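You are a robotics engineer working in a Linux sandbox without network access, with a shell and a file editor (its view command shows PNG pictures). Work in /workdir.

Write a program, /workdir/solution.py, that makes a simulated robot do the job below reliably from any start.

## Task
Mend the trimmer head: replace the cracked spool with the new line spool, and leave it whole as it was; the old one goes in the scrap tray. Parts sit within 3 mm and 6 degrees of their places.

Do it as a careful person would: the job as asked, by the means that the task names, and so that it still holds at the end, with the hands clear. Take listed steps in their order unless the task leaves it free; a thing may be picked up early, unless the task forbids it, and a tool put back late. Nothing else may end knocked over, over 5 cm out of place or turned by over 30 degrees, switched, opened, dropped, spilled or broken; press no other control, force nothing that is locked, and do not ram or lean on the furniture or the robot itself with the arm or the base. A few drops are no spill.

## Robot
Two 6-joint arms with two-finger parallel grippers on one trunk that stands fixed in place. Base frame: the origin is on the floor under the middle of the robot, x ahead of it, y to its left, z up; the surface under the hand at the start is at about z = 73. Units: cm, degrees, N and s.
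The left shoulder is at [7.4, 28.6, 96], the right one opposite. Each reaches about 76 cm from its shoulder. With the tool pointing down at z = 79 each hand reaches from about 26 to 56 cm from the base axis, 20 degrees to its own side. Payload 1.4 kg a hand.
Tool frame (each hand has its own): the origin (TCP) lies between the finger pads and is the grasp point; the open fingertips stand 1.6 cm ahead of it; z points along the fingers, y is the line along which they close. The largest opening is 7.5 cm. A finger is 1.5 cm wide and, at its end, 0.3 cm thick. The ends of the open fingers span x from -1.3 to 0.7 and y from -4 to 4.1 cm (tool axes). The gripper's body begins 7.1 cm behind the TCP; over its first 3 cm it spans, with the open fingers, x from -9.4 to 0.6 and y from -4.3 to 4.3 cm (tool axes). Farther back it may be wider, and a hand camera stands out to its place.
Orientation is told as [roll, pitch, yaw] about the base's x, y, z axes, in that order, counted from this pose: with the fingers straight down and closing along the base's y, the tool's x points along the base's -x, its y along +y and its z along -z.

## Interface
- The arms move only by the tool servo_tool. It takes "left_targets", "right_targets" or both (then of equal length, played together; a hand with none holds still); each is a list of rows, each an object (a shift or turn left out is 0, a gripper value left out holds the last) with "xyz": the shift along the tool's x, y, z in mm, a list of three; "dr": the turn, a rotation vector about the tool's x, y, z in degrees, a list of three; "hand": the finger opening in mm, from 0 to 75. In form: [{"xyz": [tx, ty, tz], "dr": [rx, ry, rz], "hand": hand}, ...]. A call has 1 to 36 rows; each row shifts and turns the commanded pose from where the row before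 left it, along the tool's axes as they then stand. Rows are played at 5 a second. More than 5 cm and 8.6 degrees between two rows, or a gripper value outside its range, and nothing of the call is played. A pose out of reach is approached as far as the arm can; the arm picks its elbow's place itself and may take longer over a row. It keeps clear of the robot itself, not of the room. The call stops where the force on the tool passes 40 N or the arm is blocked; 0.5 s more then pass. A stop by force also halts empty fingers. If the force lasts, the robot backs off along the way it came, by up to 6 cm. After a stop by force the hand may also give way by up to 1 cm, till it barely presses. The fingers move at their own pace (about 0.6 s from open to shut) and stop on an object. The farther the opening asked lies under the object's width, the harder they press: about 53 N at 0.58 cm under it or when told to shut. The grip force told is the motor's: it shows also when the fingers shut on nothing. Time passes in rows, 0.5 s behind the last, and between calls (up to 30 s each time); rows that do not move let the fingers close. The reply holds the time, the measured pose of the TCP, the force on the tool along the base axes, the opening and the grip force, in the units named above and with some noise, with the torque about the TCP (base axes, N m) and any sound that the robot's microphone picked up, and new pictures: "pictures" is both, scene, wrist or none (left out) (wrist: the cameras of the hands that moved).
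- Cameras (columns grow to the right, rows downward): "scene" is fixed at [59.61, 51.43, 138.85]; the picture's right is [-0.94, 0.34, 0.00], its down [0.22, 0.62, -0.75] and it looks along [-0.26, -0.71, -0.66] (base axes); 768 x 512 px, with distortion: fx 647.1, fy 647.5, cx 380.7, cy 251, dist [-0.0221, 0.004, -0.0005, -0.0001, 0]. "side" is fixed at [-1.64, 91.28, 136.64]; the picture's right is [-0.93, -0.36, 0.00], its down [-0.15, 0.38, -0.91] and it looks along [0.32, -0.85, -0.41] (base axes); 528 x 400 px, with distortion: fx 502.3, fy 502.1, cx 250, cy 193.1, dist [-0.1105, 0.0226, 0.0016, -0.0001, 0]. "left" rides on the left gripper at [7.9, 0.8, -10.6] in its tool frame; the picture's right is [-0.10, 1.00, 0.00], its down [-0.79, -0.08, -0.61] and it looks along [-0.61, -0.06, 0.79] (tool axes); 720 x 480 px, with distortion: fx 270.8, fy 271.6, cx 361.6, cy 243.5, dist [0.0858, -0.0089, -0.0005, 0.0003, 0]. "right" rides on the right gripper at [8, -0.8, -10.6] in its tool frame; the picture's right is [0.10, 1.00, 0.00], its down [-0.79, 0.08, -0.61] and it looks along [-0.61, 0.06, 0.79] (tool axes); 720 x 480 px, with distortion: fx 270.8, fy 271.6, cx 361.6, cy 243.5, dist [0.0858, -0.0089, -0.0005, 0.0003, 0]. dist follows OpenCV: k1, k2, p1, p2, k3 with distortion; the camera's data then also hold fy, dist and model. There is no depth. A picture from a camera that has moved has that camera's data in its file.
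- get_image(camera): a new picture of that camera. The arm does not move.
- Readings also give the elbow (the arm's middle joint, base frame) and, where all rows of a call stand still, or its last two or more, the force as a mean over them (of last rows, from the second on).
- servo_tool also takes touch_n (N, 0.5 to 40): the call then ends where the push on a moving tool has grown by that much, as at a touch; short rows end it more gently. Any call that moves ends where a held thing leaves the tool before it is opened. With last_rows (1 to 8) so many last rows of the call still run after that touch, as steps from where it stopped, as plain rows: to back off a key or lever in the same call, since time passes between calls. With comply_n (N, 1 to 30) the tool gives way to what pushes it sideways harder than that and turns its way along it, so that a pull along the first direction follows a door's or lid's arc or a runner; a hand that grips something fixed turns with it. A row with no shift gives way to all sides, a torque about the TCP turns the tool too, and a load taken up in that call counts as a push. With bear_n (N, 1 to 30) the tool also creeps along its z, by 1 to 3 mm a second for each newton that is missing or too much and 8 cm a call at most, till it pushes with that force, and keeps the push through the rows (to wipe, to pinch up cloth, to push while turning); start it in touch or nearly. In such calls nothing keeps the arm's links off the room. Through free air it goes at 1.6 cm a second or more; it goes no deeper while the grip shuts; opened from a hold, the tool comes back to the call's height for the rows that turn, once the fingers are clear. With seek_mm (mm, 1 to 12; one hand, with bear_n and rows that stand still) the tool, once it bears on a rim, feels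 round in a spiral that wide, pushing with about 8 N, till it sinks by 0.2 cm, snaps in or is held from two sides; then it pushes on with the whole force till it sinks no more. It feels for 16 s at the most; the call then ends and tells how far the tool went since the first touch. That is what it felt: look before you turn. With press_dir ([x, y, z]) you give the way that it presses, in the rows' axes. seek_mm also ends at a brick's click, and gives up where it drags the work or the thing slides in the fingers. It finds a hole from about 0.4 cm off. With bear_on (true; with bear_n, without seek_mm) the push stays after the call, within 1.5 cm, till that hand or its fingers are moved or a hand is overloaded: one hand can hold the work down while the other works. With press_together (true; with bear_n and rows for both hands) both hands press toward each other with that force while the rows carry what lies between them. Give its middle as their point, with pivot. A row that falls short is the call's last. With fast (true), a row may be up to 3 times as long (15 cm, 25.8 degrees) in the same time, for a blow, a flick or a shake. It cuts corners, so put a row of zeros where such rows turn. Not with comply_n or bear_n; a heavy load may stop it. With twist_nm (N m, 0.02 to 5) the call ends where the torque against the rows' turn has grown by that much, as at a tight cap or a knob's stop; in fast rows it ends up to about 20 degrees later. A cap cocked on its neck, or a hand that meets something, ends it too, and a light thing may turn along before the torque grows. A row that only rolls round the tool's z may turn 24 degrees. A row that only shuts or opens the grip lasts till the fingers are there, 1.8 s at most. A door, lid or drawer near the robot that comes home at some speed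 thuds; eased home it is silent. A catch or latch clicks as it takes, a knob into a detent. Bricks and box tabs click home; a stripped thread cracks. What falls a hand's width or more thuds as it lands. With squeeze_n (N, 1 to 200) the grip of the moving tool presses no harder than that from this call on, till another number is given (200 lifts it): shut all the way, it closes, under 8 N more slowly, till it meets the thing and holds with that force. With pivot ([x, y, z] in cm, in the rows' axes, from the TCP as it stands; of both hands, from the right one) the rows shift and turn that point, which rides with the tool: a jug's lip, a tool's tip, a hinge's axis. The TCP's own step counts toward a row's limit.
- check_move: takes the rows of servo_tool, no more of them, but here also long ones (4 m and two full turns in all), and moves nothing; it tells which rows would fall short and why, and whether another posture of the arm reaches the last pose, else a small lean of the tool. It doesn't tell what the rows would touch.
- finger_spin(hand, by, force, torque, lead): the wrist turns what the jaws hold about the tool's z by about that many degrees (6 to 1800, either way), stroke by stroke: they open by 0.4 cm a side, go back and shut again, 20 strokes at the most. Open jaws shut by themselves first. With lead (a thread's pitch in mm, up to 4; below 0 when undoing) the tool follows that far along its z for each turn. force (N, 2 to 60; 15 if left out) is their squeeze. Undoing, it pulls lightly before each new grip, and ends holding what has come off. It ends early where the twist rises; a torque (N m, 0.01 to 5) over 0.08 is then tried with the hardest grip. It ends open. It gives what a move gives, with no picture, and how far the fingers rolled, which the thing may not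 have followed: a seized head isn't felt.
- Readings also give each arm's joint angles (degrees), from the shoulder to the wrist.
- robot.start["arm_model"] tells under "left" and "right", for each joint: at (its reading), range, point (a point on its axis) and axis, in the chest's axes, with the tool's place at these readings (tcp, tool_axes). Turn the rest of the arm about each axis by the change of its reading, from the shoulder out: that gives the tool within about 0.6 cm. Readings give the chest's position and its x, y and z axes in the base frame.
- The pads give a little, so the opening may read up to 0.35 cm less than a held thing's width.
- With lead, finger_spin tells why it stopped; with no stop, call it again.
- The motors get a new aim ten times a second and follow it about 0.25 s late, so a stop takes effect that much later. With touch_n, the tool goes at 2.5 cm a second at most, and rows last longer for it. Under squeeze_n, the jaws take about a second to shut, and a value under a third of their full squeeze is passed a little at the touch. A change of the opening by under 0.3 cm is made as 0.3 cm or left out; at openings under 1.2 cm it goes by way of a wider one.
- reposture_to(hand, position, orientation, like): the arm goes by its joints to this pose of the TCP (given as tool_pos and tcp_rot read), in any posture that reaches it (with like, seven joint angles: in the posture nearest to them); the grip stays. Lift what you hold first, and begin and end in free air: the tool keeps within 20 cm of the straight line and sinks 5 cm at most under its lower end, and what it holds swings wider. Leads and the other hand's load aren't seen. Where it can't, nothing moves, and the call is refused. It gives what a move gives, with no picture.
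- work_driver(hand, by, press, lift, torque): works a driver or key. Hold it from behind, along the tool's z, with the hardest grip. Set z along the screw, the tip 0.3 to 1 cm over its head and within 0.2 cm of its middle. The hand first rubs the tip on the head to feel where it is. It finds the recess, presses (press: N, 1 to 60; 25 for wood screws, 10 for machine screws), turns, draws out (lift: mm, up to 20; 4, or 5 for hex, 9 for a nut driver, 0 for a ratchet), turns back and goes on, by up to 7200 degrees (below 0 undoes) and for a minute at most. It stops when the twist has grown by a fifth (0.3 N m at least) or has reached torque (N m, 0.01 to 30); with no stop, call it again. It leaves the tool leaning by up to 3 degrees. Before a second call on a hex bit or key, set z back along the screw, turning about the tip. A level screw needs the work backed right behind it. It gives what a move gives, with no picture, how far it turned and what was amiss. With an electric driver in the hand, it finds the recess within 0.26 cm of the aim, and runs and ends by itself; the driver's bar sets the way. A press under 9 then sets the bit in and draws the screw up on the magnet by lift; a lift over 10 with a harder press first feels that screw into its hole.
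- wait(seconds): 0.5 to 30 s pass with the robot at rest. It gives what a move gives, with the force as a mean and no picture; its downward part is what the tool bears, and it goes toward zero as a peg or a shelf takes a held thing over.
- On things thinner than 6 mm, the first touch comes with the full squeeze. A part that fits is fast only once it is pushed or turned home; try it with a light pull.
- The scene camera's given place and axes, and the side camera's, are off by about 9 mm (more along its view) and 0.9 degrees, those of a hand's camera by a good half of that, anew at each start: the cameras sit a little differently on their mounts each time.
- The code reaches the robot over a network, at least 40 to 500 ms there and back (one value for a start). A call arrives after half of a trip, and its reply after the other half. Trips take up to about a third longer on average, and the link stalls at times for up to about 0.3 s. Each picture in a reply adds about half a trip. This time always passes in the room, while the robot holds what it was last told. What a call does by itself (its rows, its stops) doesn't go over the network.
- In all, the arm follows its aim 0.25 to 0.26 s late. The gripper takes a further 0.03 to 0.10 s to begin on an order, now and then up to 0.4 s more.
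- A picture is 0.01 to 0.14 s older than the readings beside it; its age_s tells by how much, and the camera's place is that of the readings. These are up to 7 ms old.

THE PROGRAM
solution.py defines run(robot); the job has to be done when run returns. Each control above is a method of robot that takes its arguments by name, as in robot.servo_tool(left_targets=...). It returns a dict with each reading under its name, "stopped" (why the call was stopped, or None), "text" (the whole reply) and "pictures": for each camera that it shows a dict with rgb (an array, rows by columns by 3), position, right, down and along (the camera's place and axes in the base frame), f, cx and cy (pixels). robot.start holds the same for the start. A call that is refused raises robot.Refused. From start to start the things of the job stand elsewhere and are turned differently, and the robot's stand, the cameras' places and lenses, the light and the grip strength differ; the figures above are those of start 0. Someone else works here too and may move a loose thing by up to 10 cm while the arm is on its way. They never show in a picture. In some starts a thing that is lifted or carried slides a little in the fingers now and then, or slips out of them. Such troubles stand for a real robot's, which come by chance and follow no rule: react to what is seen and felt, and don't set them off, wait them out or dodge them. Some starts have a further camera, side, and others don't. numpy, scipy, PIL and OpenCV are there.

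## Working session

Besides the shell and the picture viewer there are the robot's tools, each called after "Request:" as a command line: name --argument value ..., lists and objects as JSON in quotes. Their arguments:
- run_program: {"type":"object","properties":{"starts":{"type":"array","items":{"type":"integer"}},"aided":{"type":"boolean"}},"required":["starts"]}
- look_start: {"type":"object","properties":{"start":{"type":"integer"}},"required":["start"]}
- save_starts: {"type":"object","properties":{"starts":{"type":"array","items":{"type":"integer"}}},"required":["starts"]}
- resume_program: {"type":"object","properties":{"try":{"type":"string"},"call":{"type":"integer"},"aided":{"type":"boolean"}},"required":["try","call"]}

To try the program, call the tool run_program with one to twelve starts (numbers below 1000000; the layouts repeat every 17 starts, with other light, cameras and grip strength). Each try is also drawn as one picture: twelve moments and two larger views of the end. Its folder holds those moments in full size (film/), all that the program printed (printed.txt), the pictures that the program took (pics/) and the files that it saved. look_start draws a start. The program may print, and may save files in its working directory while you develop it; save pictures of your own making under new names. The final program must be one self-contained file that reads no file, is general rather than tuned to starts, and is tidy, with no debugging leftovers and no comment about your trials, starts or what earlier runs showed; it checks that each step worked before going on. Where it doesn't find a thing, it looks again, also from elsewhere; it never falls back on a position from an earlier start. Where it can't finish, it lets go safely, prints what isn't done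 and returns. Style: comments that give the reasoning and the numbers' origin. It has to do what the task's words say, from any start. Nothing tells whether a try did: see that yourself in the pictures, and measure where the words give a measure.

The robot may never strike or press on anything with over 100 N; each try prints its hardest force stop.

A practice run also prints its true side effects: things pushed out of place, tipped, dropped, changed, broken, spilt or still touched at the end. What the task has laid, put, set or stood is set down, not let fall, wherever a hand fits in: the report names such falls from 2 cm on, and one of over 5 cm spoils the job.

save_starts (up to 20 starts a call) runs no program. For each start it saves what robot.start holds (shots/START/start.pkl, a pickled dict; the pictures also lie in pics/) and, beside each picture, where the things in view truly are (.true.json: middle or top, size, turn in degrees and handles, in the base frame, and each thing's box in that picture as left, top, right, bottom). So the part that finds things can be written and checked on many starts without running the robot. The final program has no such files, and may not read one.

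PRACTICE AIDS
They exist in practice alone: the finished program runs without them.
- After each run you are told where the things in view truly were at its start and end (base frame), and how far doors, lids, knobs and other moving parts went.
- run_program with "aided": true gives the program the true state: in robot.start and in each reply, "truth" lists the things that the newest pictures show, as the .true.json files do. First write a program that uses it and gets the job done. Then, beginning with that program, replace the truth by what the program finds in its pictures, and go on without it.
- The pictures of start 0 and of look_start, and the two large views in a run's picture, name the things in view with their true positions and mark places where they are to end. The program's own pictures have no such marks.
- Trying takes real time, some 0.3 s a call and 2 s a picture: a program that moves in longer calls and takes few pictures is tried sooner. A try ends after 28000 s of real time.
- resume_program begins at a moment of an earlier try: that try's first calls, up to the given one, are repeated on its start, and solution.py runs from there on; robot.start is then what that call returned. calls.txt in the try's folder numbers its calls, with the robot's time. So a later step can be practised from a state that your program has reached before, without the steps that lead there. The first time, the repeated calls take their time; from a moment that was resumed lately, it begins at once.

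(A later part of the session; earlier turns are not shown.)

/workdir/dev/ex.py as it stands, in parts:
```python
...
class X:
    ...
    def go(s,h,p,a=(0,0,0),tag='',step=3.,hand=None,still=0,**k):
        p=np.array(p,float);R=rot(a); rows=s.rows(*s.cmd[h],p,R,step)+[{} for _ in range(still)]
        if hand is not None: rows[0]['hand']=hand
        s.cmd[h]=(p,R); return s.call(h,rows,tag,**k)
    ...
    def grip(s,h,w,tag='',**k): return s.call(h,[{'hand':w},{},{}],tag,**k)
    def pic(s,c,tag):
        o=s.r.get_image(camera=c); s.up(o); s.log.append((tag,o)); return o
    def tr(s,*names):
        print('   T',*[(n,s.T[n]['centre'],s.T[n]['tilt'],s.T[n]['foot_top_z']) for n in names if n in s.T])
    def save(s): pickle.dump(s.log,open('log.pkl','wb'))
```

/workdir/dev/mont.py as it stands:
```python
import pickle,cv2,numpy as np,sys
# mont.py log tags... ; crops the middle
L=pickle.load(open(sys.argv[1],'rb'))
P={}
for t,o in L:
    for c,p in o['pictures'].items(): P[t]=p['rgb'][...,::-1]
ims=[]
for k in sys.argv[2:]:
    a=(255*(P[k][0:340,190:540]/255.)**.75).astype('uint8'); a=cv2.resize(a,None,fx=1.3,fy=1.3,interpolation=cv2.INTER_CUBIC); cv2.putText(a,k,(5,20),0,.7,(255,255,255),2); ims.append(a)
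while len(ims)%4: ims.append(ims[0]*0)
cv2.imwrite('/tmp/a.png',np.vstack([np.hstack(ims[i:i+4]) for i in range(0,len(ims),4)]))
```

View /tmp/a.png

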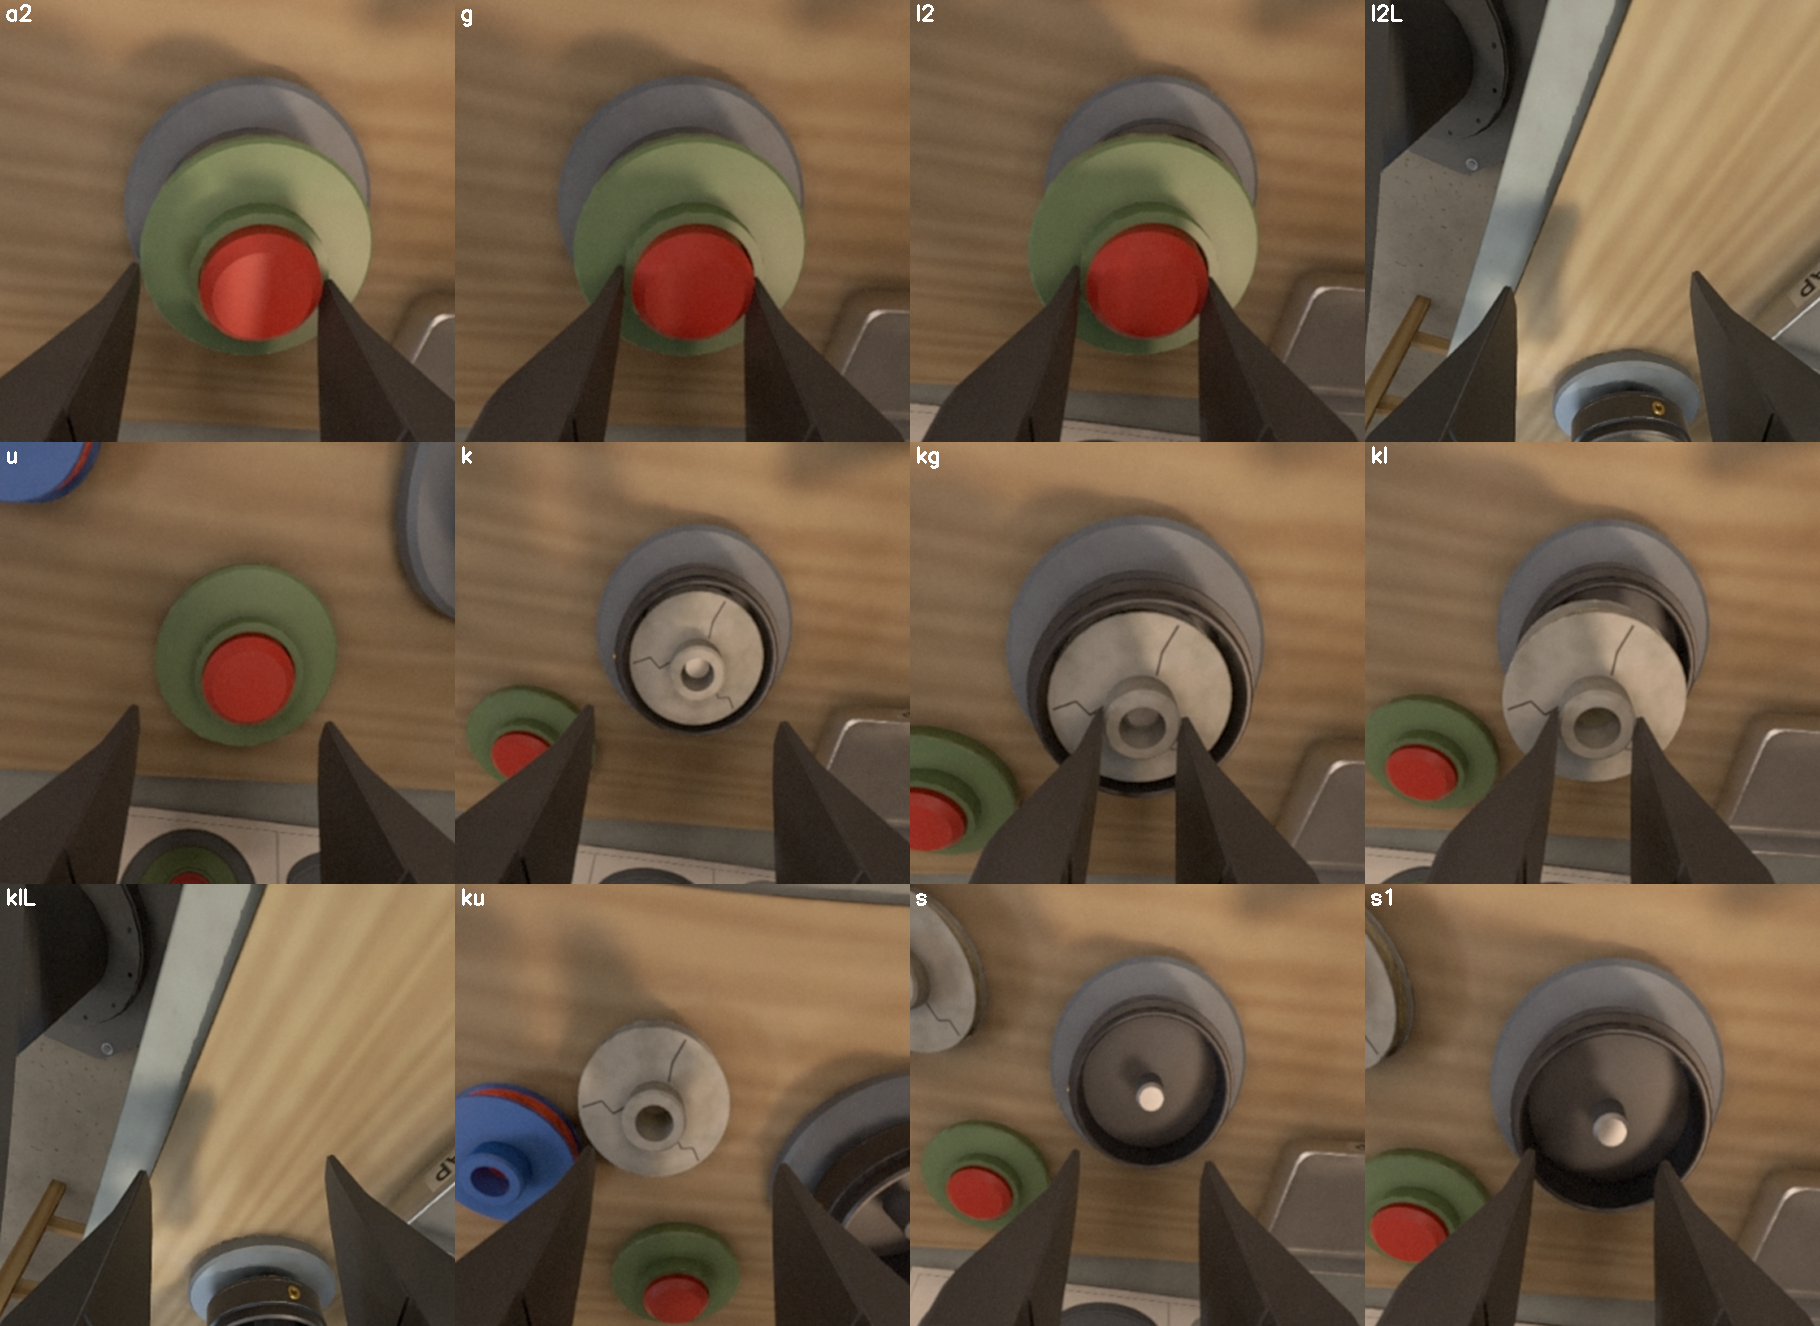

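```bash
cd /workdir/dev; cat > e3.py <<'E'
def run(robot):
    x=X(robot); H=np.array(x.T['trimmer head']['centre']); S=np.array(x.T['new line spool']['centre'])
    h='right'; X0,Y0=H[0],H[1]+.85
    def views(n,c,z):
        for i,(d,a) in enumerate([((0,0,z+6),(0,0,0)),((3,0,z+3),(0,0,0)),((-4,0,z+3),(0,0,0)),((-7,0,z+1),(0,-25,0)),((-8,0,z),(0,-40,0))]):
            x.go(h,[c[0]+d[0],c[1]+d[1],d[2]],a,tag=f'{n}{i}',pictures='wrist',still=1)
        x.go(h,[c[0]-6,c[1],z+6],tag='up')
    try:
        x.go('left',[30,25,95],tag='obs')
        x.go(h,[X0,Y0,92],tag='a'); views('H',(X0,Y0),86)
        x.go(h,[X0,Y0,88],tag='a')
        x.go(h,[X0,Y0,82.8],tag='a2',step=.4,pictures='wrist')
        x.grip(h,0,'g',pictures='wrist',squeeze_n=30); x.tr('head cover')
        for k in range(5): x.go(h,[X0,Y0,83+.2*k],tag='l',step=.2)
        x.go(h,[X0,Y0,86],tag='l1',step=.5,pictures='wrist'); x.tr('head cover','bump knob')
        x.go(h,[X0,Y0,88],tag='l2',step=.5,pictures='wrist'); x.tr('head cover','bump knob')
        x.go(h,[X0+11,Y0-12,88],tag='m',step=2,pictures='wrist'); x.tr('head cover')
        x.go(h,[X0+11,Y0-12,79],tag='d',step=1)
        x.go(h,[X0+11,Y0-12,77.2],tag='d2',step=.2,pictures='wrist'); x.tr('head cover')
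        x.grip(h,75,'o')
        x.go(h,[X0+11,Y0-12,88],tag='u',pictures='wrist'); x.tr('head cover')
        x.go(h,[X0,Y0,92],tag='k'); views('HK',(X0,Y0),86)
        x.go(h,[X0,Y0,88],tag='k')
        x.go(h,[X0,Y0,83],tag='k1',step=1,pictures='wrist')
        x.grip(h,0,'kg',pictures='wrist'); x.tr('bump knob')
        x.go(h,[X0,Y0,88],tag='kl',step=.5,pictures='wrist'); x.tr('bump knob','cracked spool')
        x.go(h,[X0+9,Y0-33,88],tag='km',step=2,pictures='wrist')
        x.go(h,[X0+9,Y0-33,79],tag='kd',step=1)
        x.go(h,[X0+9,Y0-33,77.1],tag='kd2',step=.2,pictures='wrist'); x.tr('bump knob')
        x.grip(h,75,'o')
        x.go(h,[X0+9,Y0-33,86],tag='ku',pictures='wrist'); x.tr('bump knob'); views('K',(X0+9,Y0-33),80.5)
        x.go(h,[X0+5,Y0-15,90],tag='c'); x.go(h,[X0+11,Y0-12,82],tag='C0',pictures='wrist');x.go(h,[X0+13,Y0-14,80],tag='C1',pictures='wrist'); x.go(h,[X0+4,Y0-14,80],(0,-25,0),tag='C2',pictures='wrist')
        x.go(h,[X0+4,Y0-14,90],tag='c')
        x.go(h,[X0,Y0,90],tag='s'); views('HS',(X0,Y0),85)
        x.go(h,[X0,Y0,88],tag='s')
        x.go(h,[X0,Y0,81.8],tag='s2',step=.5,pictures='wrist',hand=50)
        x.grip(h,0,'sg',pictures='wrist'); x.tr('cracked spool')
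        x.go(h,[X0,Y0,85],tag='sl0',step=.5,pictures='wrist'); x.tr('cracked spool')
        x.go(h,[X0,Y0,87],tag='sl',step=.5,pictures='wrist'); x.tr('cracked spool')
        x.go(h,[X0-7,Y0+14,87],tag='sm',pictures='wrist')
        x.go(h,[X0-7,Y0+14,78.4],tag='sd',step=.5,pictures='wrist'); x.tr('cracked spool')
        x.grip(h,75,'o')
        x.go(h,[X0-7,Y0+14,84],tag='O0',pictures='wrist'); x.tr('cracked spool')
        x.go(h,[X0-7,Y0+9,82],tag='O1',pictures='wrist')
        x.go(h,[X0-7,Y0+9,88],tag='u')
        x.go(h,[X0,Y0,90],tag='e'); views('E',(X0,Y0),84); x.pic('scene','sc')
    finally: x.save()
E
cat ex.py e3.py > ../solution.py
```

```text
(no output)
```

Request:
run_program --starts '[2]' --aided true

```text
start 2: the program ran to its end; ended at 123 s after 76 calls; force stops 0; side effects: th worn was dropped, not set down; picture: runs/004_start2/film.png
truly, at the start (base frame, cm): trimmer head middle [36.8, -5.1, 77.4], turned -87.0 degrees; new line spool middle [36.4, -28.3, 76.2], turned 142.0 degrees; bump knob middle [36.8, -5.1, 81.8], turned -87.0 degrees; head cover middle [36.8, -5.1, 81.0], turned -87.0 degrees; scrap tray top [47.0, 14.4, 74.6], turned 90.0 degrees; trimmer head board middle [39.5, -7.6, 73.6], turned -90.0 degrees; scrap tray middle [47.0, 14.4, 75.6], turned -90.0 degrees; trimmer head leaflet middle [70.6, -7.2, 86.3], turned -96.0 degrees
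truly, at the end (base frame, cm): trimmer head middle [36.8, -5.1, 77.4], turned -87.0 degrees; new line spool middle [36.4, -28.3, 76.2], turned 142.0 degrees; bump knob middle [45.6, -37.0, 76.0], turned -87.0 degrees; head cover middle [47.6, -17.0, 75.5], turned -87.0 degrees; cracked spool middle [30.4, 8.0, 76.2], turned -86.0 degrees; scrap tray top [47.0, 14.4, 74.6], turned 90.0 degrees; trimmer head board middle [39.5, -7.6, 73.6], turned -90.0 degrees; scrap tray middle [47.0, 14.4, 75.6], turned -90.0 degrees; trimmer head leaflet middle [70.6, -7.2, 86.3], turned -96.0 degrees
.1 
HS0 [36.96 -4.09 90.91] [-0.1, 0.0, 0.4] F [1.8, 1.5, 0.2] op 7.5 0.0 
HS1 [40.04 -4.19 88.15] [-0.1, -0.1, -0.2] F [-1.2, -1.1, 0.0] op 7.5 0.1 
HS2 [32.86 -4.24 87.82] [-0.3, 0.3, 0.3] F [2.8, 2.1, -0.8] op 7.5 0.0 
HS3 [29.82 -4.31 85.96] [-0.3, -24.4, 0.5] F [0.9, 1.8, -1.3] op 7.5 0.1 
HS4 [28.79 -4.26 84.96] [-0.4, -39.7, 0.4] F [1.2, 0.6, 0.3] op 7.5 0.1 
up [30.91 -4.22 91.12] [0.1, -0.3, -0.4] F [-3.0, -2.4, -1.5] op 7.5 0.1 
s [36.85 -4.18 88.02] [0.1, -0.4, -0.5] F [-4.7, -3.2, -1.6] op 7.5 0.1 
s2 [36.78 -4.15 82.04] [-0.1, 0.0, -0.2] F [-1.8, -1.0, 0.1] op 5.1 0.1 
sg [36.83 -4.11 81.97] [0.1, 0.0, -0.2] F [-3.2, -1.8, 1.6] op 3.12 29.0 
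   T ('cracked spool', [36.8, -5.1, 79.7], 0, [77.6, 81.7])
sl0 [36.99 -4.14 84.75] [0.1, 0.1, -0.3] F [-0.3, 0.0, -2.9] op 3.12 29.1 
   T ('cracked spool', [37.0, -5.1, 82.3], 0, [80.3, 84.4])
sl [36.99 -4.16 86.75] [0.1, 0.1, -0.3] F [-0.5, 0.7, -2.2] op 3.12 28.9 
   T ('cracked spool', [37.0, -5.1, 84.3], 0, [82.2, 86.4])
sm [30.04  9.62 87.07] [0.4, 0.0, 0.3] F [-4.0, -5.6, -2.0] op 3.12 30.0 
    ['right hand out of reach, approached as far as the arm can: row 6 (row 6: the arm would meet the other arm; short by 0.4 cm and 0.0 degrees)']
sd [30.04  9.64 87.08] [0.4, 0.0, 0.3] F [-3.3, -4.3, -0.6] op 3.12 29.3 
    ['right hand out of reach, approached as far as the arm can: row 1 (row 1: the arm would meet the other arm; short by 0.4 cm and 0.0 degrees)']
   T ('cracked spool', [30.5, 8.2, 84.4], 1, [82.3, 86.6])
o [30.03  9.62 87.08] [0.3, 0.1, 0.2] F [-3.0, -3.4, -0.7] op 7.5 0.0 
O0 [30.5  10.19 92.06] [2.4, -1.4, 0.0] F [1.8, 1.9, -1.3] op 7.5 0.2 
   T ('cracked spool', [30.4, 8.0, 76.2], 0, [74.2, 78.3])
O1 [29.89  4.42 90.46] [0.0, 0.3, -0.4] F [2.9, 4.7, 0.3] op 7.5 0.1 
u [30.32  4.85 96.35] [1.3, -0.8, -0.4] F [-3.4, -4.4, -3.0] op 7.5 0.1 
e [34.82 -0.17 97.26] [1.7, -1.6, -0.4] F [1.7, 0.8, -0.5] op 7.5 0.0 
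    ['right hand out of reach, approached as far as the arm can: row 3 (row 3: joint 4 at its end (1 is at the shoulder); short by 2.0 cm and 0.0 degrees)']
E0 [34.82 -0.17 97.26] [1.7, -1.6, -0.4] F [1.3, 1.6, -0.1] op 7.5 0.0 
E1 [37.16 -0.9  94.51] [0.5, -0.3, -0.4] F [-5.5, -3.8, -1.3] op 7.5 0.0 
E2 [30.02 -1.1  94.47] [0.1, 0.2, 0.2] F [2.0, 2.6, 1.6] op 7.5 0.1 
E3 [26.99 -0.99 92.37] [-0.2, -24.7, 0.1] F [1.6, 2.0, 0.5] op 7.5 0.0 
E4 [25.92 -1.02 91.27] [0.1, -39.8, 0.1] F [0.3, 3.1, -0.3] op 7.5 0.0 
up [28.08 -0.93 97.38] [0.3, -0.6, -0.3] F [-2.7, -2.2, -1.6] op 7.5 0.0
```

```bash
cd /workdir; grep -vE "^(H|K|C|up|E)[A-Z]?[0-9]? " runs/004_start2/printed.txt | head -36| cut -c1-170; python3 dev/mont.py runs/004_start2/log.pkl H4 HK4 HS4 E4 g l2 kg kl HK1 K1 K4 C2
```

```text
obs [30.   25.06 95.08] [0.1, 0.1, 0.4] F [3.1, -0.6, 0.4] op 7.5 0.0 
a [37.08 -4.34 91.88] [0.2, -0.2, 0.1] F [-3.7, -1.9, 0.4] op 7.5 0.2 
a [36.84 -4.35 87.88] [-0.2, -0.2, -0.5] F [-4.3, -2.4, -1.5] op 7.5 0.1 
a2 [36.81 -4.31 82.87] [-0.2, -0.2, -0.4] F [-0.3, -0.2, 0.0] op 7.5 0.0 
g [36.78 -4.1  82.74] [0.4, 0.0, -0.4] F [-3.2, -2.5, -0.3] op 5.7 29.4 
    ['heard: pop']
   T ('head cover', [36.8, -5.1, 81.0], 0, [79.6, 82.3])
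l [36.82 -4.11 82.92] [0.4, 0.0, -0.3] F [-2.5, -0.8, 0.0] op 5.7 30.0 
l [36.85 -4.13 83.07] [0.4, 0.1, -0.3] F [-1.9, -1.0, -1.3] op 5.7 29.6 
l [36.78 -4.13 83.21] [0.3, 0.2, -0.3] F [-0.4, -0.8, -1.7] op 5.7 30.0 
l [36.78 -4.11 83.36] [0.3, 0.2, -0.2] F [1.2, 1.4, -0.8] op 5.7 29.5 
l [36.81 -4.13 83.52] [0.3, 0.2, -0.3] F [-0.6, -0.4, -2.0] op 5.7 29.4 
l1 [36.74 -4.13 85.7 ] [0.2, 0.3, -0.1] F [0.8, 0.4, -1.0] op 5.7 30.0 
   T ('head cover', [36.8, -5.2, 83.9], 0, [82.5, 85.3]) ('bump knob', [36.8, -5.1, 81.8], 0, [80.0, 83.6])
l2 [36.83 -4.22 87.76] [0.2, 0.3, -0.2] F [1.0, 0.1, -2.6] op 5.7 30.0 
   T ('head cover', [36.8, -5.1, 85.9], 0, [84.5, 87.3]) ('bump knob', [36.8, -5.1, 81.8], 0, [80.0, 83.6])
m [ 47.99 -16.08  87.96] [0.2, -0.3, -0.2] F [-6.4, -2.0, -1.2] op 5.7 29.7 
   T ('head cover', [47.8, -16.7, 86.3], 2, [84.7, 87.8])
d [ 47.9  -16.21  79.12] [0.1, 0.0, -0.2] F [-0.3, 0.0, 0.8] op 5.7 30.3 
d2 [ 47.86 -16.14  77.37] [0.1, 0.0, -0.1] F [1.3, 1.4, 0.8] op 5.7 29.8 
   T ('head cover', [47.7, -16.8, 75.7], 1, [74.2, 77.2])
o [ 47.78 -16.18  77.28] [0.1, 0.1, -0.2] F [-2.2, 0.6, 0.5] op 7.5 0.1 
u [ 47.91 -16.29  87.75] [0.1, 0.1, -0.2] F [-0.6, 0.3, -1.8] op 7.5 0.1 
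   T ('head cover', [47.6, -17.0, 75.5], 0, [74.2, 76.9])
k [36.82 -4.17 91.95] [0.3, 0.2, 0.2] F [4.1, 2.9, -0.2] op 7.5 0.0 
k [36.81 -4.29 88.05] [-0.2, 0.0, -0.3] F [-5.0, -2.4, -0.6] op 7.5 0.0 
k1 [37.   -4.24 83.16] [-0.1, -0.1, -0.4] F [-0.7, 0.2, 1.1] op 7.5 0.0 
kg [36.96 -4.17 83.09] [0.1, -0.2, -0.1] F [3.3, 3.2, 2.0] op 4.71 27.9 
   T ('bump knob', [36.8, -5.2, 81.8], 0, [80.0, 83.6])
kl [36.86 -4.19 87.82] [0.0, -0.1, 0.0] F [0.1, 0.6, -1.4] op 4.71 28.0 
   T ('bump knob', [36.8, -5.2, 86.5], 0, [84.7, 88.3]) ('cracked spool', [36.8, -5.1, 79.6], 0, [77.6, 81.7])
km [ 46.02 -37.31  88.21] [-0.5, -0.4, -0.3] F [-5.2, 1.1, -0.7] op 4.71 28.5 
kd [ 45.83 -37.26  79.26] [-0.4, -0.2, -0.2] F [-1.2, -0.5, 1.4] op 4.71 27.9 
kd2 [ 45.87 -37.22  77.32] [-0.4, -0.2, -0.1] F [-0.6, -0.4, 0.7] op 4.71 27.1 
   T ('bump knob', [45.5, -37.1, 76.2], 4, [74.2, 78.3])
o [ 45.82 -37.21  77.17] [-0.1, 0.0, -0.2] F [-2.8, -0.2, 1.8] op 7.5 0.0 
```

View /tmp/a.png

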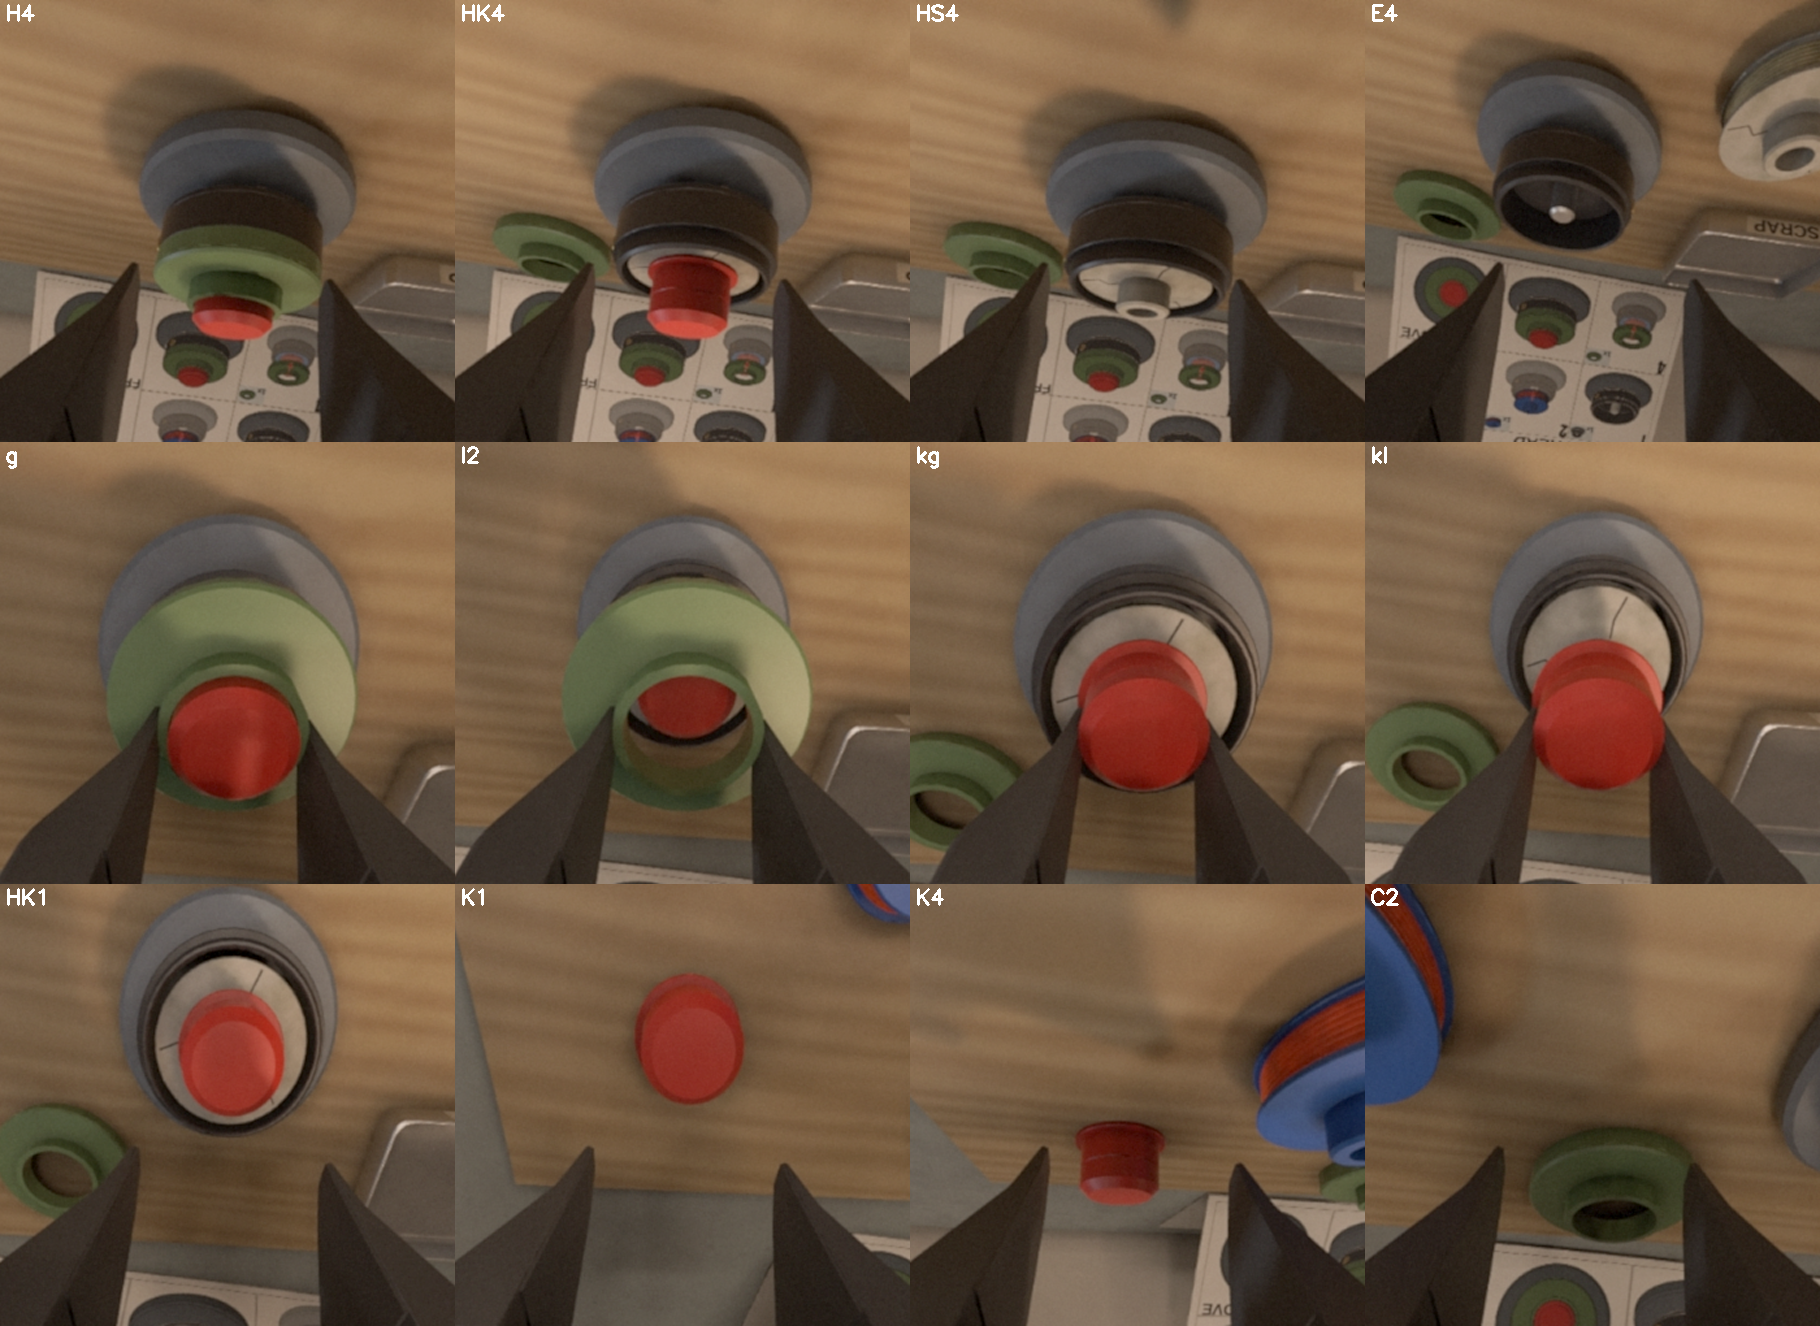

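```bash
cd /workdir; python3 -c "
import pickle,cv2,numpy as np
L=pickle.load(open('runs/004_start2/log.pkl','rb'))
P={t:o['pictures']['right']['rgb'][...,::-1] for t,o in L if 'right' in o['pictures']}
def z(k,x,y,w,s=600):
    a=P[k][y:y+w,x:x+w]; a=(255*(np.clip(a/190.,0,1))**.55).astype('uint8'); return cv2.resize(a,(s,s),interpolation=cv2.INTER_CUBIC)
cv2.imwrite('/tmp/a.png',np.vstack([np.hstack([z('HK4',285,75,195),z('E4',270,35,165)]),np.hstack([z('HS2',290,120,165),z('E1',225,0,190)])]))
"
```

```text
(no output)
```

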